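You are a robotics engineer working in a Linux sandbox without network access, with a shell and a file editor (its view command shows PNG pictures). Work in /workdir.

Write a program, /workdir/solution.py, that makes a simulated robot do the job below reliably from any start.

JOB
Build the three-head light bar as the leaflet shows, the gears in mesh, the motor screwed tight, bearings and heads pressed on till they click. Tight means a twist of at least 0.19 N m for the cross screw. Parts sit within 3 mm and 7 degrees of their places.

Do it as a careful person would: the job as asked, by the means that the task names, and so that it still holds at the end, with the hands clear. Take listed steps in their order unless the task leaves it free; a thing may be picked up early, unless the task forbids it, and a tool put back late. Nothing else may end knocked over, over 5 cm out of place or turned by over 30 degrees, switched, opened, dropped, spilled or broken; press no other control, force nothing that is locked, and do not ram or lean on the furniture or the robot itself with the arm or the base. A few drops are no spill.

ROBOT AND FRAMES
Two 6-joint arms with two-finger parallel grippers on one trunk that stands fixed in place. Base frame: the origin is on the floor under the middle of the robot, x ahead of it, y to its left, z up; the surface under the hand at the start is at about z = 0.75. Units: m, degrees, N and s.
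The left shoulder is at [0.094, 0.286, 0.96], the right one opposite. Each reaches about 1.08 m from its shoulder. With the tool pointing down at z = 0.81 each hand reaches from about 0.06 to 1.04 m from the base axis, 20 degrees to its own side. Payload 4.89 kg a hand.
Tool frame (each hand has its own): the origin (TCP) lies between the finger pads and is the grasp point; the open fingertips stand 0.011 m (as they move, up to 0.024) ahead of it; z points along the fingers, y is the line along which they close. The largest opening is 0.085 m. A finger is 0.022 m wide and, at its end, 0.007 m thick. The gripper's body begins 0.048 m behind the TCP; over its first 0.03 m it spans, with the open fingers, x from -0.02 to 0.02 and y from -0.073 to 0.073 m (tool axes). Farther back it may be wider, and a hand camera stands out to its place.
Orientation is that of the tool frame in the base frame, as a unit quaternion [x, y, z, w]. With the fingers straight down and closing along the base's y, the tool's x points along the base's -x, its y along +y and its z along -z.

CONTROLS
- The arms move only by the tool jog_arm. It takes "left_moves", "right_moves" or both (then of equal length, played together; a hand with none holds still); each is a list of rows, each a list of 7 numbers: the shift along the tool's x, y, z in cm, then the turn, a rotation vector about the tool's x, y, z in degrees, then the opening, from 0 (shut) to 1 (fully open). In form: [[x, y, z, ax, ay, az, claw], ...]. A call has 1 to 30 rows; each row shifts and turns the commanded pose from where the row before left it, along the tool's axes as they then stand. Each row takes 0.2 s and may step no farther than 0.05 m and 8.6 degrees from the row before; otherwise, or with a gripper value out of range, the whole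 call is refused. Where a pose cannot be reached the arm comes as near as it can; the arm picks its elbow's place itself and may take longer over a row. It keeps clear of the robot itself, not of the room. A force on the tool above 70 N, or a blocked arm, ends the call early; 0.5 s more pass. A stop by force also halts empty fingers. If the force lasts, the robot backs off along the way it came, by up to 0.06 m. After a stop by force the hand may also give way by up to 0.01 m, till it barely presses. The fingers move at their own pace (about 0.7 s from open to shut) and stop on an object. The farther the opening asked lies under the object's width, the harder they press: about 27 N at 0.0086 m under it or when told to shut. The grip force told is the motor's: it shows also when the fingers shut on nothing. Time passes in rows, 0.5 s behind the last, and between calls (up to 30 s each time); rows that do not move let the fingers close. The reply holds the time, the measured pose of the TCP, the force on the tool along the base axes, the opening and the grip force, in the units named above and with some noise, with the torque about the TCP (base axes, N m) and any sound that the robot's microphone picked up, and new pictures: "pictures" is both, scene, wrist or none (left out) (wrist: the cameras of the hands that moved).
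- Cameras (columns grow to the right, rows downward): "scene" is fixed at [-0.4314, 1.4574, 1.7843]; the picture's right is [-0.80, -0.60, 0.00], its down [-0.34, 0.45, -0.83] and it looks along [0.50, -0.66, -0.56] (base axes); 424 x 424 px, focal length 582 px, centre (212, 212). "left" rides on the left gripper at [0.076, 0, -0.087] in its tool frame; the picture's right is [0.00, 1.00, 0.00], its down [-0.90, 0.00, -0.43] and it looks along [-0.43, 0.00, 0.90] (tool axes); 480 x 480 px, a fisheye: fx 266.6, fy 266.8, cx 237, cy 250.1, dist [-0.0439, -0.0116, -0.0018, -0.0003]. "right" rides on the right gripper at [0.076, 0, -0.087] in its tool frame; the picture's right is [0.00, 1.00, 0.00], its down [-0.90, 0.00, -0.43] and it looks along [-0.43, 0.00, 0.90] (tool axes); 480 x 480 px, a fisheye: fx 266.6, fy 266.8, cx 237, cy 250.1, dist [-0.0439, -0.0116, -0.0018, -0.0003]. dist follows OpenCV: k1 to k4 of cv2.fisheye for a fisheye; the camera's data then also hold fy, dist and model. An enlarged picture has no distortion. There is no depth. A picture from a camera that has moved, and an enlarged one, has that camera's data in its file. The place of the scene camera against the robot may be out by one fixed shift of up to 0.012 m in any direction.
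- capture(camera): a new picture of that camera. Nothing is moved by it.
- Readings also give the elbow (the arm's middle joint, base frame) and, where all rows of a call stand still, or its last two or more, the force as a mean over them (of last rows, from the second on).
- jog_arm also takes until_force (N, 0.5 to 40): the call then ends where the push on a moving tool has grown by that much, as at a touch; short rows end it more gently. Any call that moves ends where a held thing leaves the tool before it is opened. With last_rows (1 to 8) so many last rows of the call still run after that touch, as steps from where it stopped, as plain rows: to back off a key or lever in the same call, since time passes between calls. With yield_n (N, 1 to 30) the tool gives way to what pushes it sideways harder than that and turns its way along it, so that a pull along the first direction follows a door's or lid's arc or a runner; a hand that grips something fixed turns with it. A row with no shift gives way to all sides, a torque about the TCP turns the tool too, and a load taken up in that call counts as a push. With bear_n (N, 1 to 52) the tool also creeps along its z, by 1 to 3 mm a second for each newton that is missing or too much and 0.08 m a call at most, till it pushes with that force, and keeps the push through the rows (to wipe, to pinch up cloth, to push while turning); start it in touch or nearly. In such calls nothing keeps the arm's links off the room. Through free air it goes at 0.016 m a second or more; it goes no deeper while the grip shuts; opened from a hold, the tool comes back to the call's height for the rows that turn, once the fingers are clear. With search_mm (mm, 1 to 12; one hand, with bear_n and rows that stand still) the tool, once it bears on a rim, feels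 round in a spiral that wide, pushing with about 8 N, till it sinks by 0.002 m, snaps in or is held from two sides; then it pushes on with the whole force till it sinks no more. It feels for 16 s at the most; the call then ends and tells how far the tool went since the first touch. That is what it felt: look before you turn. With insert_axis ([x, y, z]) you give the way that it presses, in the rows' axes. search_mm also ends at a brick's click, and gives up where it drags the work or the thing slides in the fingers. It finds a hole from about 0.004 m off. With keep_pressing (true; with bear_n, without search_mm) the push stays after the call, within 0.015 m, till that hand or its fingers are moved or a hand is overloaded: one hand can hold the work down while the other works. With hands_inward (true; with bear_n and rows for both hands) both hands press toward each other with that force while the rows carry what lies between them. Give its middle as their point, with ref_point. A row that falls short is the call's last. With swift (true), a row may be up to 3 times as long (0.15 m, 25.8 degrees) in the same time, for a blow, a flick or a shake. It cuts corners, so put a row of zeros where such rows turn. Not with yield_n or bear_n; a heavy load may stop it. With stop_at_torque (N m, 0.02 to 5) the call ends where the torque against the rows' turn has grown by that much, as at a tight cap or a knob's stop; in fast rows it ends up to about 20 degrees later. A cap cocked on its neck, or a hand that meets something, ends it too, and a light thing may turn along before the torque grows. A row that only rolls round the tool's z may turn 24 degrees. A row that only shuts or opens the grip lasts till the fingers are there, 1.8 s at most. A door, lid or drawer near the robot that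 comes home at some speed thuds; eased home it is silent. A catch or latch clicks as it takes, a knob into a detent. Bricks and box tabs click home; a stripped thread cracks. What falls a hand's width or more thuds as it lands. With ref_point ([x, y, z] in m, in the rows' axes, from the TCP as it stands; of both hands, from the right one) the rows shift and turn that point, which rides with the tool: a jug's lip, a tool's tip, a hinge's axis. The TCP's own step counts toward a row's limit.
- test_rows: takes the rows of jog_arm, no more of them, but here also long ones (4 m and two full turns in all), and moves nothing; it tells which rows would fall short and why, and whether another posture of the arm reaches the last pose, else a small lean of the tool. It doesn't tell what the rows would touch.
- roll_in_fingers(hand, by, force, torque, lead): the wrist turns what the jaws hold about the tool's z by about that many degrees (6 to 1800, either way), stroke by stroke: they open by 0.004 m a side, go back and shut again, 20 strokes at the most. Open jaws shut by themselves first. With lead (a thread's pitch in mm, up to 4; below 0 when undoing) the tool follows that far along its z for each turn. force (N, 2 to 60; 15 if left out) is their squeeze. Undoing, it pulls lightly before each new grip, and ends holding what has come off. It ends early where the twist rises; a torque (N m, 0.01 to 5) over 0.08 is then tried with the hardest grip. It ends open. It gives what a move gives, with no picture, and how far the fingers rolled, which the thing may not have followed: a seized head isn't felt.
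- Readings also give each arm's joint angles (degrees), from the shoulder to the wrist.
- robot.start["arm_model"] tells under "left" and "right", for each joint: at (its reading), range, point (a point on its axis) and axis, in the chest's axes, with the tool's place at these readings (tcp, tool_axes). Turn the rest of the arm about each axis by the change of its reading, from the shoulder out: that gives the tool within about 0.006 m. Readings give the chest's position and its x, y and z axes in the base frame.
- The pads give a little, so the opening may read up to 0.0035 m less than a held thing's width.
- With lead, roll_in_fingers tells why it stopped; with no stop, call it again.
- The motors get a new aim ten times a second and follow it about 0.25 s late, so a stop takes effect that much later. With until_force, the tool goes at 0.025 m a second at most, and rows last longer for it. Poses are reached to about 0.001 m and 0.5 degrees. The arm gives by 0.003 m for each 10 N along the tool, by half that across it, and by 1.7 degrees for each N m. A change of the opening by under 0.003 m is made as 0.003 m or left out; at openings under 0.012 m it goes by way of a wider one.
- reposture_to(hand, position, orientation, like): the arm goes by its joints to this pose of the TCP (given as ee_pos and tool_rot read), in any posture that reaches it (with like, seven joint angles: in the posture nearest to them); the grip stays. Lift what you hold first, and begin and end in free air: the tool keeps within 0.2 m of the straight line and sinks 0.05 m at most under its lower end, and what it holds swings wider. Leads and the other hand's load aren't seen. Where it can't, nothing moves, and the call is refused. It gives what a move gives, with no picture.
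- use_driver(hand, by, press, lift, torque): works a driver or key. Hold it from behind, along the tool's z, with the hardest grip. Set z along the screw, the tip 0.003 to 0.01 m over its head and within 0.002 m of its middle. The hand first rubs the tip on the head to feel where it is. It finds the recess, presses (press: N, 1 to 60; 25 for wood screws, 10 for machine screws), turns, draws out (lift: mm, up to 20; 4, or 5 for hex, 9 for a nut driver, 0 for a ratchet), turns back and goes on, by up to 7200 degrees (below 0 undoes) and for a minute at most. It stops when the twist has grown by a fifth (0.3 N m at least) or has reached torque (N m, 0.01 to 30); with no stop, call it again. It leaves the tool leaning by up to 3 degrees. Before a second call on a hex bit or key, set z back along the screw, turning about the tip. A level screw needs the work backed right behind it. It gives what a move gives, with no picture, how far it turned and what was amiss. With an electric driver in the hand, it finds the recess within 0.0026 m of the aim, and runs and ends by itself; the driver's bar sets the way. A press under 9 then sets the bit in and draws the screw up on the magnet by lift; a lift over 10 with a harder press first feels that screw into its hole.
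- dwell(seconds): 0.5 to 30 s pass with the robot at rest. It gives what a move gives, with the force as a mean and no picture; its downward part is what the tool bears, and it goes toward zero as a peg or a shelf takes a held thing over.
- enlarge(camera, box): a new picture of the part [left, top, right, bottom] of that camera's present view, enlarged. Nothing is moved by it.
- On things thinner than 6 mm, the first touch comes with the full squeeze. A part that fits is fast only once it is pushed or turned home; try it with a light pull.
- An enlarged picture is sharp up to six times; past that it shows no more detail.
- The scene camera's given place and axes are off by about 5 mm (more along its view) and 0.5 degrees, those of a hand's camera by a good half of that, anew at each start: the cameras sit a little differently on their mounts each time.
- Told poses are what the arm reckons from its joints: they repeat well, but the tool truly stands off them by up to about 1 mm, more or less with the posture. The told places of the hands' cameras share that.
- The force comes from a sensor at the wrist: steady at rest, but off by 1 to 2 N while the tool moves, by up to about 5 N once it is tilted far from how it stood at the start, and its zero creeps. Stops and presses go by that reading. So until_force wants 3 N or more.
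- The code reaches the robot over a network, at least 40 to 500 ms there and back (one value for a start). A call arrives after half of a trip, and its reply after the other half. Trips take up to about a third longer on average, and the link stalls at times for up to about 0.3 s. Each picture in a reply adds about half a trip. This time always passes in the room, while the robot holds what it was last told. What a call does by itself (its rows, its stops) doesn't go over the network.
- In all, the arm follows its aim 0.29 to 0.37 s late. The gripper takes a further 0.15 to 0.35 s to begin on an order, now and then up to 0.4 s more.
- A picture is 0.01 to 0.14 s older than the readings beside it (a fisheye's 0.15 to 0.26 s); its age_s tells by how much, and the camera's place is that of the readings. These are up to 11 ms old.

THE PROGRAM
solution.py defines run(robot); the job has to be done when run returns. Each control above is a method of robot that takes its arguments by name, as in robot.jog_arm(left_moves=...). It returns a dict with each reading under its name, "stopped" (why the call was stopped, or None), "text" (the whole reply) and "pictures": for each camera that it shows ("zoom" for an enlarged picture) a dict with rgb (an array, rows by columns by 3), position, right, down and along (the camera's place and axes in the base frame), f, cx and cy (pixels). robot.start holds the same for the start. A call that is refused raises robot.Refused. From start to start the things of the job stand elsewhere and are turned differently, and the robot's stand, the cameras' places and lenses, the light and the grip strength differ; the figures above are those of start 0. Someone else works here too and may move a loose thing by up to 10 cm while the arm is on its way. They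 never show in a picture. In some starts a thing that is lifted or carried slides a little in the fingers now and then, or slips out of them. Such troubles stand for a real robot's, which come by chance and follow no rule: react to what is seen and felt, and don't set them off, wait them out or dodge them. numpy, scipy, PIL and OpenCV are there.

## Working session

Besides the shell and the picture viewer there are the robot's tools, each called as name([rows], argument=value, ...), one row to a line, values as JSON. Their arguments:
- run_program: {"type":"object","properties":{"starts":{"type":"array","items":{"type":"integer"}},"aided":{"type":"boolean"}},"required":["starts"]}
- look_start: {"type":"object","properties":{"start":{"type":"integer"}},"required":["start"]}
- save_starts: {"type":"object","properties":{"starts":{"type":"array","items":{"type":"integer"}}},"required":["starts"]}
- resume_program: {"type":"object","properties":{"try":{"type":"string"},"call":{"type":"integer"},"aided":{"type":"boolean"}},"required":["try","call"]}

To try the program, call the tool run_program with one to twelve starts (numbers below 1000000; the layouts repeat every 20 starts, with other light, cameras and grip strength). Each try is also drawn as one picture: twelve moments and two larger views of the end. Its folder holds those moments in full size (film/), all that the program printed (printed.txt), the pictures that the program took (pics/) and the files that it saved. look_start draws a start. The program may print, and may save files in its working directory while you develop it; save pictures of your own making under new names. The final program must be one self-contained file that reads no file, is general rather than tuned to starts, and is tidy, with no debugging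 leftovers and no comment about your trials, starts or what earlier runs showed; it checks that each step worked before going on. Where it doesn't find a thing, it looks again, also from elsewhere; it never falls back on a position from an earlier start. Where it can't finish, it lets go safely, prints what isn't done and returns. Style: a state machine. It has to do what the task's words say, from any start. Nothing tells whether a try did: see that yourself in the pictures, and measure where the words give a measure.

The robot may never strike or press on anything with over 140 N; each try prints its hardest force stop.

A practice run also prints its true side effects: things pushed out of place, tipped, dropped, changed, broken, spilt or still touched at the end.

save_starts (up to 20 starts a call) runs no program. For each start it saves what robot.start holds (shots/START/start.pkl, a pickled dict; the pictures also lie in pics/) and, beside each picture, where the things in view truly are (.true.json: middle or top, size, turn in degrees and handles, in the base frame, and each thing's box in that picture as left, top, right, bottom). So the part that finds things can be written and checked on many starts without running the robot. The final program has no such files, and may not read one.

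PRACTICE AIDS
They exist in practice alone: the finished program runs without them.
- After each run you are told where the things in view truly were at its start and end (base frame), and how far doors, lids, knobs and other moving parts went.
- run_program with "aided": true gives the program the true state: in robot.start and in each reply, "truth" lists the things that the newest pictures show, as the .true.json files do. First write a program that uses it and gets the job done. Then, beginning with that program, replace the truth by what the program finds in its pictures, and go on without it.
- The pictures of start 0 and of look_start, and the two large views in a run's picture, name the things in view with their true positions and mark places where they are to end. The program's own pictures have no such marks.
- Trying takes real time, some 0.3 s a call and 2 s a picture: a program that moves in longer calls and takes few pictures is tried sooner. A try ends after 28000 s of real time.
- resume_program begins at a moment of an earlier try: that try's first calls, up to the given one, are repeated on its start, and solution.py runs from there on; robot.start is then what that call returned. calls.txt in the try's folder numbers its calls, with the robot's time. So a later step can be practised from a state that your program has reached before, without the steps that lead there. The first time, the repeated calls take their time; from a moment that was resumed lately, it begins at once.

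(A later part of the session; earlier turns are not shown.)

```bash
cd /workdir && ls && wc -l src/* && cat build.sh
```

```text
__pycache__
build.sh
dev.py
devlog.py
ev.py
exp1.py
exp_common.py
lib0.py
mont.py
ms.py
pics
runs
shots
show.sh
solution.py
src
start0
sv.py
tmp
v.py
  159 src/10_geometry.py
  151 src/20_shapes.py
  167 src/30_fit.py
  287 src/40_survey.py
  204 src/50_arm.py
  277 src/60_plan.py
  549 src/70_job.py
 1794 total
#!/bin/bash
# build.sh final | dev ['python lines'] | resume statefile ['python lines']
cd /workdir
cat src/[1-8]*.py > solution.py
[ "$1" = final ] && exit
cat devlog.py >> solution.py
if [ "$1" = resume ]; then python3 - "$2" >> solution.py <<'PY'
import sys,zlib,base64,os
f=sys.argv[1]; _,n,name=os.path.basename(f)[:-4].split('_',2)
print('RESUME=',(int(n),name,base64.b64encode(zlib.compress(open(f,'rb').read(),9)).decode()))
PY
shift; fi
echo "$2" >> solution.py; python3 -m py_compile solution.py; wc -c solution.py
```

```bash
cd /workdir && cat tmp/x2.py && cat tmp/ed.py
```

```text
def _drop(job,pitch,roll,height):
    arm,bench=job.arm,job.bench; th=arm.load
    ob=bench.obstacles(); spots=level_grid(bench.low+0.1,(bench.low[0]+.42,bench.high[1]-0.1),0.02).reshape(-1,3)
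    free=cKDTree(ob[:,:2]).query(spots[:,:2])[0]
    for spot in spots[np.argsort(-np.minimum(free,.1)+.02*np.linalg.norm(spots-arm.frame[:3,3],axis=1))]:
        F=[lying(th.shape,spot,pose(yaw=y,pitch=pitch,roll=roll)@arm.held)@inverse(arm.held) for y in range(7,360,40)]
        F=[shifted(f,max(height,BENCH_Z+.006-carry(f,hand_hull(85)[0])[:,2].min())*UP) for f in F]
        F=[f for f in F if arm.posture(f) and arm.posture(shifted(f,.12*UP)) and arm.clearance(f,WIDEST,ob)>.015]
        if F: break
    job.travel(F[_N['calls']%len(F)]); arm.load=None; arm.set_opening(job.grasp.width+.035)
    bench.loose.append(Thing(unknown,pose(spot),Shape([turned((25+th.shape.reach/MM,0),(25+th.shape.reach/MM,50),count=12)])))
    _log('dropped',th.kind.name,spot*1000)
def _scatter(job,plan):
    steps=job.steps
    for kind,*how in plan:
        job.steps=[next(s for s in steps if s.kind is kind)]; job.setbacks=1
        try:
            if job.choose() is State.FETCH and job.fetch() is not State.SEARCH: _drop(job,*how)
        except Trouble as t: print('scatter',t); job.recover(); job.near_place=False
    job.steps=steps; job.setbacks=0
def _study(job):
    old=[t for t in job.bench.loose if t.kind is not unknown]
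    job.survey()
    new=[t for t in job.bench.loose if not any(apart(t.frame,o.frame)<.008 for o in old)]
    for t in new: t.was,t.kind=t.kind.name,unknown
    for t in sorted(new,key=lambda t:t.middle[1]):
        try: _log('look',_dump('look',views=[_vd(v) for v in job.look_round(t)],frame=t.frame,solids=t.shape.solids,was=t.was)[:3],t.was,t.middle*1000)
        except Trouble as e: print('look',e)
_cal=Job.calibrate
def _cal2(job):
    r=_cal(job); p=tuple(np.round(job.robot.start['left_ee_pos'][:2],2))
    if p in PLANS: _scatter(job,PLANS[p]); _study(job); job.use(None); return None
    job.steps=[s for s in job.steps if not any(k in s.text for k in ('bearing','spindle','idler','head'))]
    return r
Job.calibrate=_cal2
def sub(p,*pairs):
    p=__import__('glob').glob(f'/workdir/src/{p}*.py')[0] if isinstance(p,int) else p
    s=open(p).read()
    for a,b in pairs:
        assert a in s,a
        s=s.replace(a,b)
    open(p,'w').write(s)
def between(p,start,end,text):
    p=__import__('glob').glob(f'/workdir/src/{p}*.py')[0] if isinstance(p,int) else p
    s=open(p).read(); a=s.index(start); b=s.index(end,a+1) if end else len(s)
    open(p,'w').write(s[:a]+text+s[b:])
```

```bash
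cd /workdir && cat src/10_geometry.py src/20_shapes.py src/30_fit.py
```

```text
"""Builds the three-head light bar in the order of the leaflet.

Frames: a pose is a 4x4 matrix. A part's frame has its origin in the middle of its foot and z up.
The "hand frame" is the tool frame turned half round its y axis, so that it lies along the base
axes when the fingers point straight down; the hand's camera then sits on its -x side.
"""
import copy
import itertools
from dataclasses import dataclass, field, replace
from enum import Enum, auto
from functools import cached_property, lru_cache

import cv2
import numpy as np
from scipy import ndimage
from scipy.spatial import ConvexHull, cKDTree
from scipy.spatial.transform import Rotation

MM = 1e-3
BENCH_Z = 0.75
UP = np.array([0.0, 0.0, 1.0])
LEVEL = np.eye(2, 3)


class Trouble(Exception):
    """A step did not go as planned."""


# ---------------------------------------------------------------------------------------------
# Geometry
# ---------------------------------------------------------------------------------------------

def pose(xyz=(0, 0, 0), yaw=0.0, pitch=0.0, roll=0.0):
    out = np.eye(4)
    out[:3, :3] = Rotation.from_euler("ZYX", [yaw, pitch, roll], degrees=True).as_matrix()
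    out[:3, 3] = xyz
    return out


def inverse(frame):
    out = np.eye(4)
    out[:3, :3] = frame[:3, :3].T
    out[:3, 3] = -frame[:3, :3].T @ frame[:3, 3]
    return out


def carry(frame, points):
    """Points given in a frame, as seen from outside it."""
    return np.asarray(points, float) @ frame[:3, :3].T + frame[:3, 3]


def shifted(frame, by):
    out = frame.copy()
    out[:3, 3] += by
    return out


def nudged(frame, step, pivot=(0, 0, 0)):
    """The frame turned by step[3:] (radians) about a point of its own and shifted by step[:3]."""
    out = np.eye(4)
    out[:3, :3] = Rotation.from_rotvec(step[3:]).as_matrix() @ frame[:3, :3]
    out[:3, 3] = carry(frame, pivot) + step[:3] - out[:3, :3] @ np.asarray(pivot, float)
    return out


def yaw_of(frame):
    """Heading in degrees, taken from the y axis so that a pitch leaves it unchanged."""
    return float(np.degrees(np.arctan2(-frame[0, 1], frame[1, 1])))


def tilt_of(frame):
    return float(np.degrees(np.arccos(np.clip(frame[2, 2], -1, 1))))


def wrap(angle, period=360.0):
    return (angle + period / 2) % period - period / 2


def length(vector):
    return float(np.linalg.norm(vector))


def unit(vectors):
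    return vectors / (np.linalg.norm(vectors, axis=-1, keepdims=True) + 1e-12)


def apart(a, b):
    """Level distance between the origins of two frames."""
    return length(a[:2, 3] - b[:2, 3])


def differ(a, b, lever=0.2):
    """Distance between two frames, a turn counting as its arc at the end of the lever."""
    return length(a[:3, 3] - b[:3, 3]) + lever * length(a[:3, :3] - b[:3, :3]) / np.sqrt(2)


class View:
    """A picture with its camera. The camera's frame has x to the right, y down and z ahead."""

    def __init__(self, picture, frame=None):
        self.picture = picture
        self.frame = self.told_frame(picture) if frame is None else frame
        self.focal = np.array([picture["f"], picture.get("fy", picture["f"])])
        self.centre = np.array([picture["cx"], picture["cy"]]) - 0.5
        self.dist = picture["dist"] if picture.get("model") == "fisheye" else None
        self.size = picture["rgb"].shape[0]
        self.hidden = np.zeros((self.size, self.size), np.uint8)

    @staticmethod
    def told_frame(picture):
        out = np.eye(4)
        axes = np.array([picture["right"], picture["down"], picture["along"]]).T
        out[:3, :3] = Rotation.from_matrix(axes).as_matrix()
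        out[:3, 3] = picture["position"]
        return out

    @property
    def eye(self):
        return self.frame[:3, 3]

    def smooth(self, sigma):
        return cv2.GaussianBlur(self.picture["rgb"].astype(np.float32), (0, 0), sigma)

    def _bend(self, angle):
        return 1 + np.polyval([*self.dist[::-1], 0], angle ** 2)

    def project(self, points):
        local = (points - self.eye) @ self.frame[:3, :3]
        if self.dist is None:
            flat = local[..., :2] / np.maximum(local[..., 2:], 5 * MM)
        else:
            off = np.linalg.norm(local[..., :2], axis=-1, keepdims=True) + 1e-12
            angle = np.minimum(np.arctan2(off, local[..., 2:]), 1.5)
            flat = local[..., :2] / off * angle * self._bend(angle)
        return flat * self.focal + self.centre

    def pixels_per_metre(self, point):
        return self.focal[0] / length(point - self.eye)

    def fill(self, mask, solids):
        """Paints convex solids, given by their corners, into a mask of the picture's size."""
        for corners in solids:
            hull = cv2.convexHull(np.clip(self.project(corners), -4000, 4000).astype(np.float32))
            cv2.fillConvexPoly(mask, np.round(hull * 16).astype(np.int32), 1, shift=4)
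        return mask

    def without(self, solids):
        """The same view, with what these solids cover left out."""
        view = copy.copy(self)
        view.hidden = self.fill(self.hidden.copy(), solids)
        return view


def sample(image, pixels, how=cv2.INTER_LINEAR, outside=0):
    """The image's values at an array of (column, row) places."""
    pixels = np.asarray(pixels, np.float32)
    if pixels.ndim == 2:
        return sample(image, pixels[None], how, outside)[0]
    return cv2.remap(image, pixels[..., 0], pixels[..., 1], how, borderValue=outside)


# ---------------------------------------------------------------------------------------------
# What the things look like: unions of convex solids, with marks on their faces (sizes in mm)
# ---------------------------------------------------------------------------------------------

# How the colour inside an edge differs from the colour outside it.
ANY = np.zeros(3)
BRIGHT = np.array([0.6, 0.5, 0.6])
DARK = -BRIGHT
RED = np.array([0.7, -0.6, -0.6])
YELLOW = np.array([1.0, 0.0, -1.0])
BLUE = np.array([-0.5, -0.7, 1.0])
NEAR, FAR = 1, -1


def ring(radius, z, at=(0, 0), count=48):
    angle = np.arange(count) * 2 * np.pi / count
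    return np.c_[at[0] + radius * np.cos(angle), at[1] + radius * np.sin(angle), np.full(count, z)] * MM


def turned(*profile, at=(0, 0), count=48):
    """A convex body of revolution from (radius, z) pairs."""
    return np.vstack([ring(radius, z, at, count) for radius, z in profile])


def mirrored(quarter, z):
    """An anticlockwise outline from its corners in the first quadrant, in short pieces since a
    fisheye bends long ones."""
    q = np.array(quarter, float)
    corners = np.vstack([q, q[::-1] * (-1, 1), -q, q[::-1] * (1, -1)])
    flat = np.vstack([np.linspace(a, b, 1 + int(length(b - a) / 50), endpoint=False)
                      for a, b in zip(corners, np.roll(corners, -1, 0))])
    return np.c_[flat, np.full(len(flat), z)] * MM


def prism(quarter, low, high):
    return np.vstack([mirrored(quarter, low), mirrored(quarter, high)])


def box(xs, ys, zs):
    return np.array(list(itertools.product(xs, ys, zs)), float) * MM


def teeth(count, root, tip, low, high):
    """Gear teeth, the first along x, with a ridge on top and below."""
    tooth = np.vstack([box([root - 0.3], (-2.35, 2.35), (low + 2, high - 2)),
                       box([tip], (-0.6, 0.6), (low + 2, high - 2)),
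                       box((root - 0.3, tip), [0], (low, high))])
    return [carry(pose(yaw=360 * k / count), tooth) for k in range(count)]


@dataclass
class Mark:
    """An anticlockwise level loop, seen from above: all of it, or only its NEAR or FAR side."""
    loop: np.ndarray
    cue: np.ndarray
    side: int = 0


@dataclass
class Shape:
    solids: list
    outline: object = None                      # colour cue of the outline; None leaves it unused
    marks: list = field(default_factory=list)

    def __post_init__(self):
        self.corners = np.vstack(self.solids)
        self.height = self.corners[:, 2].max()
        self.radius = np.linalg.norm(self.corners[:, :2], axis=1).max()
        self.middle = np.array([0, 0, (self.corners[:, 2].min() + self.height) / 2])
        self.reach = np.linalg.norm(self.corners - self.middle, axis=1).max()

    def at(self, frame):
        return [carry(frame, corners) for corners in self.solids]

    @cached_property
    def points(self):
        """Points some 3 mm apart all over its faces."""
        points = [self.corners]
        for solid in self.solids:
            for triangle in solid[ConvexHull(solid).simplices]:
                count = 1 + int(np.ptp(triangle, axis=0).max() / (3 * MM))
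                low, high = np.triu_indices(count + 1)
                points.append(np.c_[low, high - low, count - high] @ triangle / count)
        points = np.vstack(points)
        return points[np.unique(np.round(points / (3 * MM)) @ (1, 1e3, 1e6), return_index=True)[1]]


SEATS_X = (-85.0, 18.0, 121.0)
IDLERS_X = (-33.5, 69.5)
MOTOR_X = -129.0
POSTS = ((MOTOR_X, -37.0), (MOTOR_X, 37.0))
ENDS_X = (-173.5, 173.5)
PINS = tuple(itertools.product(ENDS_X, (-30.0, 30.0)))

CHASSIS = Shape(
    [prism([(183.7, 52.2)], 0, 7), prism([(162.6, 50)], 7, 33), prism([(162.6, 52)], 7, 30)]
    + [turned((16.3, 33), (16.3, 37), at=(x, 0)) for x in SEATS_X]
    + [turned((8, 33), (8, 45), at=(x, 0)) for x in IDLERS_X]
    + [turned((4, 45), (4, 67), at=(x, 0)) for x in IDLERS_X]
    + [turned((4.2, 33), (4.2, 63.4), at=at) for at in POSTS]
    + [turned((3, 7), (3, 21.5), at=at) for at in PINS],
    marks=[Mark(mirrored([(162.6, 50)], 33), BRIGHT)]
    + [Mark(ring(16.25, 36.2, (x, 0)), ANY) for x in SEATS_X]
    + [Mark(ring(7.85, 45, (x, 0)), YELLOW) for x in IDLERS_X]
    + [Mark(ring(7.9, 33.3, (x, 0)), YELLOW, NEAR) for x in IDLERS_X]
    + [Mark(ring(2.75, 67, (x, 0)), BRIGHT) for x in IDLERS_X]
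    + [Mark(ring(2.75, 62.7, at), DARK) for at in POSTS])
BEARING = Shape(
    [turned((13, 0), (13, 11.4), (12.4, 12))],
    marks=[Mark(ring(10.75, 12.1), RED), Mark(ring(7.8, 12.1), -RED), Mark(ring(5.2, 11), DARK)])
SPINDLE = Shape(
    [turned((5, 0), (5, 10)), turned((25.2, 10), (25.2, 18)), turned((10.5, 18), (10.5, 59.3), (9.7, 60)),
     turned((7.9, 60), (7.9, 68.7), (6.5, 70))] + teeth(22, 25.2, 30.6, 10, 18), DARK)
IDLER = Shape(
    [turned((20.2, 0), (20.2, 8)), turned((10.3, 8), (10.3, 19.4), (9.7, 20))] + teeth(18, 20.2, 25.6, 0, 8),
    YELLOW, [Mark(ring(4.3, 20), DARK)])
SLEEVE = Shape([turned((8.05, 0), (8.05, 26.1), (7.45, 26.7))], ANY, [Mark(ring(4.55, 25.6), DARK)])
MOTOR = Shape(
    [prism([(21, 16), (16, 21)], 18.7, 45), prism([(21, 21.5), (9.1, 46.1)], 14.7, 18.7), turned((13, 0), (13, 14.7))],
    ANY, [Mark(ring(7.95, 45), DARK), Mark(ring(4.05, 45), BRIGHT)] + [Mark(ring(4.55, 18.7, (0, y)), ANY) for _, y in POSTS])
SCREW = Shape([turned((2.1, 0), (2.85, 1.2), (2.85, 14)), turned((5.35, 14), (5.35, 17.1), (4.4, 18.2))], ANY,
              [Mark(ring(4.4, 18.2), ANY), Mark(ring(2.9, 18.2), ANY), Mark(ring(5.35, 17.1), ANY, NEAR)])
HEAD = Shape(
    [turned((17, 0), (23, 6), (23, 38.8), (21.8, 40))], DARK,
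    [Mark(ring(19.4, 40), BRIGHT, NEAR), Mark(ring(19.0, 37.7), BRIGHT, FAR)]
    + [Mark(ring(23.1, z), DARK, NEAR) for z in (13, 18)] + [Mark(ring(23.3, z), BRIGHT, NEAR) for z in (11.1, 16.1)])
BLOCK = Shape([prism([(52, 8.1), (50.1, 10)], 0, 37)], ANY)
DRIVER = Shape(
    [turned((8, 91.8), (12.3, 95.8), (12.3, 99), (11, 113.4)),
     np.vstack([turned((11, 113.4), (11.7, 194), (10.5, 195.5)), turned((15.7, 142.5), (15.7, 182), count=6)])], BLUE)
STAND = Shape([prism([(35, 52.5)], 0, 70)], None, [Mark(mirrored([(35, 52.5)], 70), ANY), Mark(ring(5.2, 70), DARK)])
LONG_RACK = Shape([prism([(26, 102.5)], 0, 16)], RED)
SHORT_RACK = Shape([prism([(20, 45)], 0, 16)], RED)


def finger_reach(opening):
    """How far the fingertips stand ahead of the TCP."""
    return np.sqrt(0.0572 ** 2 - (opening / 2 - 0.0057) ** 2) - 0.0331


def hand_shape(opening):
    half, tip = opening / 2 / MM, -finger_reach(opening) / MM
    finger = [box((-11, 11), (half, half + 7), (tip, tip + 37.5)),
              box((-7.5, 7.5), (half + 7, half + 13), (tip + 6.5, tip + 43)),
              np.vstack([box((-14, 14), (half + 4, half + 31), [tip + 39]), box((-18, 18), (12, 68), (70, 88))])]
    return Shape(finger + [solid * (1, -1, 1) for solid in finger]
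                 + [np.vstack([box((-11, 11), (-40, 40), [48]), box((-20, 20), (-40, 40), (53, 100))]),
                    turned((39, 100), (43, 190), count=12),
                    box((30, 55), (-15, 15), (82, 130)), box((-97, -38), (-13, 13), (80, 130))])


# ---------------------------------------------------------------------------------------------
# Fitting a shape to the edges in pictures
# ---------------------------------------------------------------------------------------------

@dataclass
class Edges:
    points: np.ndarray      # on the shape, in its own frame
    pixels: np.ndarray
    normals: np.ndarray     # outward, in the picture
    cues: np.ndarray


def loop_edges(view, frame, loop, spacing):
    """Evenly spaced points round a closed loop, with their pixels and outward normals."""
    flat = np.clip(view.project(carry(frame, loop)), -4000, 4000)
    steps = np.roll(flat, -1, 0) - flat
    sizes = np.linalg.norm(steps, axis=1) + 1e-9
    ends = np.cumsum(sizes)
    count = int(np.clip(ends[-1] / spacing, 12, 1500))
    along = (np.arange(count) + 0.5) * ends[-1] / count
    side = np.searchsorted(ends, along)
    share = 1 - (ends[side] - along) / sizes[side]
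    points = loop[side] + (np.roll(loop, -1, 0) - loop)[side] * share[:, None]
    sense = np.sign(np.sum(flat[:, 0] * steps[:, 1] - flat[:, 1] * steps[:, 0]))
    normals = sense * steps[side][:, ::-1] * (1, -1) / sizes[side, None]
    return points, view.project(carry(frame, points)), normals


def expected_edges(view, shape, frame, spacing=4.0):
    """The edges of a shape that should show in a view."""
    solids = shape.at(frame)
    blank = np.zeros_like(view.hidden)
    hidden = cv2.dilate(view.hidden, np.ones((7, 7), np.uint8))
    hidden[:4] = hidden[-4:] = hidden[:, :4] = hidden[:, -4:] = 1
    loops = []
    if shape.outline is not None:
        body = view.fill(blank.copy(), solids)
        for own, placed in zip(shape.solids, solids):
            order = cv2.convexHull(view.project(placed).astype(np.float32), returnPoints=False)
            loops.append((Mark(own[order[:, 0]], shape.outline), body))
    eye = carry(inverse(frame), view.eye)
    covers = {}
    for mark in shape.marks:
        level = mark.loop[0, 2]
        if eye[2] - level > 0.2 * length(eye - mark.loop.mean(0)):
            if level not in covers:
                covers[level] = view.fill(blank.copy(), [carry(frame, np.maximum(own, (-1, -1, level)))
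                                                         for own in shape.solids if own[:, 2].max() > level + 2.5 * MM])
            loops.append((mark, covers[level]))
    found = [(np.zeros((0, 3)), np.zeros((0, 2)), np.zeros((0, 2)), np.zeros((0, 3)))]
    for mark, cover in loops:
        points, pixels, normals = loop_edges(view, frame, mark.loop, spacing)
        free = ((sample(hidden, pixels, cv2.INTER_NEAREST, 1) == 0)
                & (sample(cover, pixels + 2 * normals, cv2.INTER_NEAREST) == 0))
        if mark.side:
            free &= mark.side * (unit(points - mark.loop.mean(0)) * unit(eye - points)).sum(1) > 0.12
        found.append((points[free], pixels[free], normals[free], np.tile(mark.cue, (free.sum(), 1))))
    return Edges(*map(np.vstack, zip(*found)))


def contrast(step, cues):
    """How strongly colour steps (edge, place, channel) answer to their edges' cues."""
    wanted = np.einsum("epc,ec->ep", step, cues)
    return np.where(cues.any(1)[:, None], wanted, np.linalg.norm(step, axis=2))


def find_edges(image, edges, reach):
    """For each expected edge: how far out the picture's edge lies (pixels), and how strong it is."""
    reach = int(np.ceil(reach))
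    offsets = np.arange(-reach - 2, reach + 3)
    profile = sample(image, edges.pixels[:, None] + edges.normals[:, None] * offsets[None, :, None])
    strength = contrast(profile[:, :-2] - profile[:, 2:], edges.cues)
    before, here, after = strength[:, :-2], strength[:, 1:-1], strength[:, 2:]
    offsets = offsets[2:-2]
    peaks = np.where((here >= before) & (here > after), np.maximum(here, 0), 0)
    best = np.arange(len(here)), (np.sqrt(peaks) * np.exp(-0.7 * (offsets / reach) ** 2)).argmax(1)
    bend = np.minimum(before[best] - 2 * here[best] + after[best], -1e-6)
    return offsets[best[1]] + np.clip((before[best] - after[best]) / (2 * bend), -0.5, 0.5), peaks[best]


def slide(views, shape, frame, ranges):
    """Slides a shape both ways along some vectors to where the pictures agree best.
    Returns (score, frame)."""
    spans = np.linalg.norm(ranges, axis=1) * views[0].pixels_per_metre(carry(frame, shape.middle))
    stride = max(spans.max() / (44 / len(spans)), 1.5)
    shares = np.meshgrid(*(np.linspace(-1, 1, 2 * int(np.ceil(span / stride)) + 1) for span in spans))
    moves = np.stack(shares, -1).reshape(-1, len(spans)) @ ranges
    scores = -np.linalg.norm(moves, axis=1) * MM
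    for view in views:
        edges = expected_edges(view, shape, frame, spacing=7.0)
        if len(edges.points) >= 12:
            image = view.smooth(0.5 * stride)
            some = slice(None, None, 1 + len(edges.points) * len(moves) // 800000)
            pixels = view.project(carry(frame, edges.points[some])[:, None] + moves)
            across = stride * edges.normals[some, None]
            step = sample(image, pixels - across) - sample(image, pixels + across)
            inside = np.abs(pixels - view.size / 2).max(2) < view.size / 2 - stride - 1
            scores += (np.clip(contrast(step, edges.cues[some]) / 40, 0, 1) * inside).mean(0)
    return float(scores.max()), shifted(frame, moves[scores.argmax()])


@dataclass
class Fit:
    frame: np.ndarray
    match: float            # share of the expected edges that the pictures show, in the worst direction
    step: np.ndarray        # the fitted numbers


def fit_edges(views, shape, arrange, spread, reaches):
    """Robust least squares. arrange(step) gives the shape's frame and those of the cameras;
    spread says how far each number of the step is expected to stray from zero."""
    images = [view.smooth(1.0) for view in views]
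    spread = np.asarray(spread, float)
    step = np.zeros(len(spread))

    def place(trial):
        frame, cameras = arrange(trial)
        for view, camera in zip(views, cameras):
            view.frame = camera
        return frame

    def observe(reach):
        frame, seen = place(step), []
        for view, image in zip(views, images):
            edges = expected_edges(view, shape, frame)
            if len(edges.points):
                span = max(reach * view.pixels_per_metre(carry(frame, edges.points.mean(0))), 2.0)
                seen.append((view, edges, span, *find_edges(image, edges, span)))
        return seen

    def misses(trial, seen):
        frame = place(trial)
        return np.concatenate([((view.project(carry(frame, e.points)) - e.pixels) * e.normals).sum(1) - offset
                               for view, e, _, offset, _ in seen])

    for reach in reaches:
        seen = observe(reach)
        if not seen:
            return Fit(place(step), 0.0, step)
        trust = np.concatenate([np.clip((strength - 4) / 25, 0, 1) for *_, strength in seen])
        spans = np.concatenate([np.full(len(offset), span) for _, _, span, offset, _ in seen])
        miss = misses(step, seen)
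        slopes = np.array([(misses(step + 1e-5 * axis, seen) - miss) / 1e-5 for axis in np.eye(len(step))]).T
        change = np.zeros(len(step))
        for width in (1.0, 0.5, 0.3, 0.25, 0.25):
            weight = 0.15 * trust / (1 + ((miss + slopes @ change) / (width * spans)) ** 2) ** 2
            normal = slopes.T @ (weight[:, None] * slopes) + np.diag(spread ** -2.0)
            change = -np.linalg.solve(normal, slopes.T @ (weight * miss) + step / spread ** 2)
        step = step + change
    shown, expected = np.zeros((2, 2)), np.eye(2)
    for view, edges, span, *found in observe(0.6 * MM):
        uncued = find_edges(images[views.index(view)], replace(edges, cues=0 * edges.cues), span)
        hits = edges.normals[np.any([(np.abs(offset) < max(1.3, span / 2)) & (strength > least)
                                     for (offset, strength), least in ((found, 7), (uncued, 14))], axis=0)]
        shown, expected = shown + hits.T @ hits, expected + edges.normals.T @ edges.normals
    return Fit(place(step), float(np.linalg.eigvals(np.linalg.solve(expected, shown)).real.min()), step)


def fit_pose(views, shape, frame, shift_mm, turn_deg, reach=2 * MM, pivot=None):
    """Refines a shape's frame; shift_mm and turn_deg say how far off it may be along each axis."""
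    pivot = shape.middle if pivot is None else pivot
    cameras = [view.frame for view in views]
    spread = np.r_[np.multiply(shift_mm, MM), np.radians(turn_deg)]
    reaches = [*np.geomspace(reach, 0.5 * MM, 4), 0.4 * MM]
    return fit_edges(views, shape, lambda step: (nudged(frame, step, pivot), cameras), spread, reaches)
```

```bash
cd /workdir && cat src/40_survey.py
```

```text
# ---------------------------------------------------------------------------------------------
# Finding the things on the bench
# ---------------------------------------------------------------------------------------------

CELL = 2 * MM
PART, WOOD, PLASTIC = range(3)


@dataclass(eq=False)
class Kind:
    name: str
    shape: Shape
    count: int
    period: float           # the turn in degrees after which it looks the same; 0 if it is round
    stuff: int
    level: float            # height of the face that shows most from above, mm
    colour: tuple           # of that face: lightness, redness and blueness against the bench
    rests: tuple = ()       # (pitch, roll) of the ways it can lie when fallen, the handiest first


chassis = Kind("chassis", CHASSIS, 1, 180, PART, 30, (0.15, 0.33, 0.13))
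spindle = Kind("spindle", SPINDLE, 3, 360 / 22, PART, 20, (-1.05, 0.28, 0.12), ((21, 0), (113, 0)))
long_rack = Kind("spindle rack", LONG_RACK, 1, 180, WOOD, 16, (-0.1, 0.68, -0.34))
stand = Kind("driver stand", STAND, 1, 180, WOOD, 70, (0.0, 0.68, -0.32))
motor = Kind("motor", MOTOR, 1, 180, PART, 24, (0.06, 0.3, 0.12), ((0, 24), (90, 0), (180, 0)))
block = Kind("end block", BLOCK, 2, 180, PART, 36, (-0.65, 0.3, 0.13), ((90, 0), (0, 90), (180, 0)))
head = Kind("head", HEAD, 3, 0, PART, 39, (0.2, 0.24, 0.15), ((90, 0), (180, 0)))
idler = Kind("idler", IDLER, 2, 20, PART, 8, (0.27, 0.36, -0.1))
bearing = Kind("bearing", BEARING, 3, 0, PART, 12, (-0.3, 0.57, 0.07), ((90, 0),))
sleeve = Kind("sleeve", SLEEVE, 2, 0, PART, 24, (0.18, 0.32, 0.08), ((90, 0),))
screw = Kind("screw", SCREW, 2, 0, PART, 17, (0.04, 0.24, 0.08), ((79, 0), (180, 0)))
short_rack = Kind("screw rack", SHORT_RACK, 1, 180, WOOD, 16, (-0.1, 0.63, -0.32))
driver = Kind("driver", DRIVER, 1, 60, PLASTIC, 150, (-0.6, -0.05, 0.85), ((0, 88),))
unknown = Kind("unknown thing", SCREW, 0, 0, PART, 0, ())
SOUGHT = (spindle, long_rack, stand, motor, block, head, idler, bearing, sleeve, screw, short_rack)
RACK_LIFT = 6 * MM      # a spindle stands that much higher in its rack


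@dataclass(eq=False)
class Thing:
    kind: Kind
    frame: np.ndarray
    shape: Shape = None

    def __post_init__(self):
        self.shape = self.shape or self.kind.shape

    @property
    def solids(self):
        return self.shape.at(self.frame)

    @property
    def middle(self):
        return carry(self.frame, self.shape.middle)

    @property
    def top(self):
        return carry(self.frame, self.shape.corners)[:, 2].max()


def is_green(rgb):
    red, green, blue = np.moveaxis(rgb, 2, 0)
    return (green > 1.22 * red) & (green > 1.03 * blue) & (green > 45)


def colours(view):
    """Lightness, redness and blueness of each pixel, as logarithms against the bench near it."""
    rgb = view.smooth(0.7) + 4
    bench = is_green(rgb) & (view.hidden == 0)
    if bench.sum() < 100:
        return np.zeros_like(rgb)
    rgb = np.log(rgb / np.median(rgb[bench], axis=0))
    weight = bench.astype(np.float32)
    rgb -= cv2.GaussianBlur(rgb * weight[..., None], (0, 0), 25) / (cv2.GaussianBlur(weight, (0, 0), 25)[..., None] + 0.02)
    return rgb @ np.float32([[0, 1, 0], [1, -1, -1], [0, 0, 1]])


def ramp(values, zero, one):
    return np.clip((values - zero) / (one - zero), 0, 1)


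def level_grid(low, high, step):
    xs, ys = np.meshgrid(np.arange(low[0], high[0], step), np.arange(low[1], high[1], step), indexing="ij")
    return np.dstack([xs, ys, np.full(xs.shape, BENCH_Z)])


def bench_extent(views):
    """The corners of the largest green patch at the bench's height."""
    grid = level_grid((0, -1.2), (1.4, 1.2), 4 * MM)
    green = np.maximum.reduce([sample(np.uint8(is_green(view.smooth(1.0) + 1)), view.project(grid), cv2.INTER_NEAREST)
                               for view in views])
    labels, _ = ndimage.label(cv2.morphologyEx(green, cv2.MORPH_OPEN, np.ones((5, 5))))
    patch = grid[labels == 1 + np.bincount(labels.ravel())[1:].argmax(), :2]
    return patch.min(0), patch.max(0)


def footprint(shape, yaw):
    """Weights for the inside of a shape seen from above, and for a band round it."""
    fine, half = 4, int(shape.radius / CELL) + 6
    size = (2 * half + 1) * fine
    mask = np.zeros((size, size), np.uint8)
    for corners in shape.at(pose(yaw=yaw)):
        cv2.fillConvexPoly(mask, cv2.convexHull(np.int32(corners[:, 1::-1] / CELL * fine + size / 2)), 1)
    gap = cv2.distanceTransform(1 - mask, cv2.DIST_L2, 3) * CELL / fine
    parts = [cv2.resize(np.float32(part), None, fx=1 / fine, fy=1 / fine, interpolation=cv2.INTER_AREA)
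             for part in (mask, (gap > 1.5 * MM) & (gap < 8 * MM))]
    return [part / part.sum() for part in parts]


class Survey:
    """Wide views of the bench, merged into maps at any height. What is explained is left out."""

    def __init__(self, views, low, high):
        self.views = views
        self.grid = level_grid(low - 0.02, high + 0.02, CELL)
        self.layers = []
        for view in views:
            colour = colours(view)
            _, red, blue = np.moveaxis(colour, 2, 0)
            wood, plastic = ramp(red, 0.42, 0.55) * ramp(blue, -0.1, -0.2), ramp(blue, 0.3, 0.5)
            part = ramp(red, 0.07, 0.2) * (1 - cv2.dilate(wood + plastic, np.ones((3, 3))))
            self.layers.append((np.dstack([part, wood, plastic]), colour, self.bench_mask(view, red < 0.1)))

    def bench_mask(self, view, green):
        """The part of a picture that the bench's top takes up: the hull of its green."""
        cells = sample(np.uint8(green & is_green(view.smooth(0.7))), view.project(self.grid), cv2.INTER_NEAREST)
        cells = cv2.findNonZero(cv2.morphologyEx(cells, cv2.MORPH_OPEN, np.ones((9, 9))))
        mask = np.zeros_like(view.hidden)
        if cells is not None:
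            columns, rows = cv2.convexHull(cells)[:, 0].T
            corners = self.grid[rows, columns]
            rim = np.linspace(corners, np.roll(corners, -1, 0), 30, axis=1).reshape(-1, 3)
            cv2.fillPoly(mask, [np.int32(view.project(rim).round())], 1)
        return cv2.erode(mask, np.ones((3, 3)))

    def explain(self, thing):
        self.views = [view.without(thing.solids) for view in self.views]
        return thing

    def nearest_views(self, frame):
        return sorted(self.views, key=lambda view: apart(view.frame, frame))[:3]

    def merged(self, level, stuff):
        """Maps of how much each cell looks like that stuff, of its colour and of how well it is seen.
        A view counts little where wood hides a part or a part hides wood."""
        total = np.zeros(self.grid.shape[:2] + (5,), np.float32)
        for view, (stuffs, colour, on_bench) in zip(self.views, self.layers):
            under = (view.eye[:2] - self.grid[0, 0, :2]) / CELL
            near = tuple(slice(max(0, int(at - 125)), int(at + 125)) for at in under)
            points = self.grid[near] + level * UP
            pixels = view.project(points)
            free = on_bench * (1 - cv2.dilate(view.hidden, np.ones((7, 7), np.uint8)))
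            shares = sample(stuffs, pixels)
            other = (shares.max(2) - shares[..., stuff]) * (stuff != PLASTIC)
            weight = (sample(free, pixels, cv2.INTER_NEAREST) * (1.1 - other)
                      * np.exp(-((points - view.eye)[..., :2] ** 2).sum(2) / 0.12 ** 2))
            values = np.dstack([shares[..., stuff], sample(colour, pixels), np.ones(weight.shape)])
            total[near] += weight[..., None] * values
        mean = total / (total[..., 4:] + 0.005)
        return mean[..., 0], mean[..., 1:4], mean[..., 4]

    def candidates(self, kind):
        """The frames at which outline and colour fit an upright thing of that kind, the best first."""
        share, colour, seen = self.merged(kind.level * MM, kind.stuff)
        best, yaws = np.zeros_like(share), np.zeros_like(share)
        for yaw in np.arange(0, 180, np.degrees(5 * MM / kind.shape.radius)) if kind.period == 180 else [0]:
            inside, band = footprint(kind.shape, yaw)
            score = cv2.filter2D(share - 0.5 * seen, -1, inside - band, borderType=cv2.BORDER_CONSTANT)
            yaws[score > best] = yaw
            best = np.maximum(best, score)
        found = []
        for cell in zip(*np.nonzero((best > 0.3) & (best == ndimage.maximum_filter(best, 9)))):
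            inside, _ = footprint(kind.shape, yaws[cell])
            cells = (np.indices(inside.shape).transpose(1, 2, 0) - len(inside) // 2 + cell)[..., ::-1]
            tint = np.tensordot(inside, sample(colour, cells), 2) / ((inside * sample(seen, cells)).sum() + 0.01)
            score = best[cell] - 0.1 * length((tint - kind.colour) / (0.2, 0.1, 0.07))
            if score > (0.3 if kind.stuff == WOOD else 0.42):
                found.append((score, pose(self.grid[cell], yaws[cell])))
        frames = []
        for _, frame in sorted(found, key=lambda entry: -entry[0]):
            if all(apart(frame, other) > min(kind.shape.radius, 0.025) for other in frames):
                frames.append(frame)
        return frames

    def find(self, kind, count, places=None):
        """Up to so many upright things of a kind: anywhere, or only at the given places."""
        frames = [frame for frame in (self.candidates(kind) if count > 0 else [])
                  if places is None or any(apart(frame, place) < 8 * MM for place in places)]
        fits = [fit_pose(self.nearest_views(frame), kind.shape, frame, (1.5, 1.5, 0.01),
                         (0.01, 0.01, 3 if kind.period == 180 else 0.01), reach=max(3 * MM, 0.08 * kind.shape.radius))
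                for frame in frames[:count]]
        things = [self.explain(Thing(kind, fit.frame)) for fit in fits]
        if kind is stand and things and self.share_at(driver, things[0].frame) > 0.3:
            things.append(self.explain(Thing(driver, things[0].frame)))
        return things

    def find_chassis(self, shape):
        """The chassis' frame or None. The marks on the plate tell which end is which."""
        for frame in self.candidates(chassis)[:1]:
            views = self.nearest_views(frame)
            plate, fittings = Shape(shape.solids, marks=shape.marks[:1]), Shape(shape.solids, marks=shape.marks[1:])
            frame = slide(views[:1], plate, frame, 0.025 * LEVEL)[1]
            frame = fit_pose(views, plate, frame, (5, 5, 0.01), (0.01, 0.01, 2), reach=5 * MM).frame
            return max((frame, frame @ pose(yaw=180)), key=lambda way: slide(views, fittings, way, 4 * MM * LEVEL)[0])
        return None

    def share_at(self, kind, frame):
        cell = np.round((frame[:2, 3] - self.grid[0, 0, :2]) / CELL).astype(int)
        return self.merged(kind.level * MM, kind.stuff)[0][tuple(cell)]

    def clutter(self):
        """All that is still unexplained: points on the large patches, and the small ones as things. A large
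        patch is taken to rise away from the robot as the leaflet does, and a blue one to be as high as a bin."""
        part, wood, plastic = (self.merged(8 * MM, stuff)[0] for stuff in (PART, WOOD, PLASTIC))
        blue = cv2.morphologyEx(np.uint8(plastic > 0.5), cv2.MORPH_OPEN, np.ones((25, 25)))
        blue = cv2.dilate(blue, np.ones((15, 15)))
        taken = cv2.morphologyEx(np.uint8(part + wood + plastic > 0.6), cv2.MORPH_OPEN, np.ones((3, 3))) | blue
        labels, count = ndimage.label(taken)
        large, small = [], []
        for patch in (labels == label for label in range(1, count + 1)):
            size = np.sqrt(patch.sum()) * CELL
            if size > 0.1:
                height = np.minimum(0.16 * blue + 1.9 * CELL * np.cumsum(patch, axis=0) + 0.015, 0.29)
                patch[::2] = patch[:, ::2] = False
                large.append(self.grid[patch] + height[patch, None] * UP)
            else:
                middle = self.grid[patch].mean(0)
                outline = (self.grid[patch] - middle)[ConvexHull(self.grid[patch, :2]).vertices]
                small.append(Thing(unknown, pose(middle), Shape([np.vstack([outline, outline + min(size, 0.06) * UP])])))
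        return large, small


class Bench:
    """What is known of the things on the bench. The work is the chassis with all that is built on."""

    def __init__(self, views):
        self.low, self.high = bench_extent(views)
        self.work = None
        self.built = []
        self.loose = []
        self.clutter = []

    def all(self, kind):
        return [thing for thing in self.loose if thing.kind is kind]

    def recognise(self, views):
        low, high = bench_extent(views)
        self.low, self.high = np.maximum(self.low, low), np.minimum(self.high, high)
        survey = Survey(views, self.low, self.high)
        frame = survey.find_chassis(self.work.shape if self.work else CHASSIS)
        if frame is None:
            raise Trouble("the chassis is not in sight")
        if self.built:
            frame = min((frame, frame @ pose(yaw=180)), key=lambda way: differ(way, self.work.frame))
        if self.work is None:
            self.work = Thing(chassis, frame)
        elif differ(frame, self.work.frame) > 5 * MM:
            self.work.frame = frame
        survey.explain(self.work)
        places = {kind: [thing.frame for thing in self.all(kind)] for kind in SOUGHT}
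        self.loose = [thing for kind in SOUGHT for thing in survey.find(kind, len(places[kind]), places[kind])]
        for kind in SOUGHT:
            self.loose += survey.find(kind, kind.count - self.built.count(kind) - len(self.all(kind)))
        for rack, thing in itertools.product(self.all(long_rack), self.all(spindle)):
            if (np.abs(carry(inverse(rack.frame), thing.middle)) < LONG_RACK.corners.max(0))[:2].all():
                thing.frame = shifted(thing.frame, RACK_LIFT * UP)
        self.clutter, unexplained = survey.clutter()
        self.loose += unexplained

    def obstacles(self, but=None):
        things = [thing for thing in (self.work, *self.loose) if thing and thing is not but]
        return np.vstack([np.zeros((0, 3)), *self.clutter, *(carry(thing.frame, thing.shape.points) for thing in things)])

    def strays(self, view, near):
        """Unexplained things that a wide view shows near a frame."""
        survey = Survey([view], self.low, self.high)
        for thing in (self.work, *self.loose):
            survey.explain(thing)
        known = cKDTree(self.obstacles()[:, :2])
        return [thing for thing in survey.clutter()[1] if apart(thing.frame, near) < 0.09
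                and thing.shape.height > 7 * MM and known.query(thing.middle[:2])[0] > 7 * MM]

    def build_in(self, kind, place):
        self.built.append(kind)
        self.work.shape = Shape(self.work.shape.solids + kind.shape.at(place), marks=CHASSIS.marks)
```

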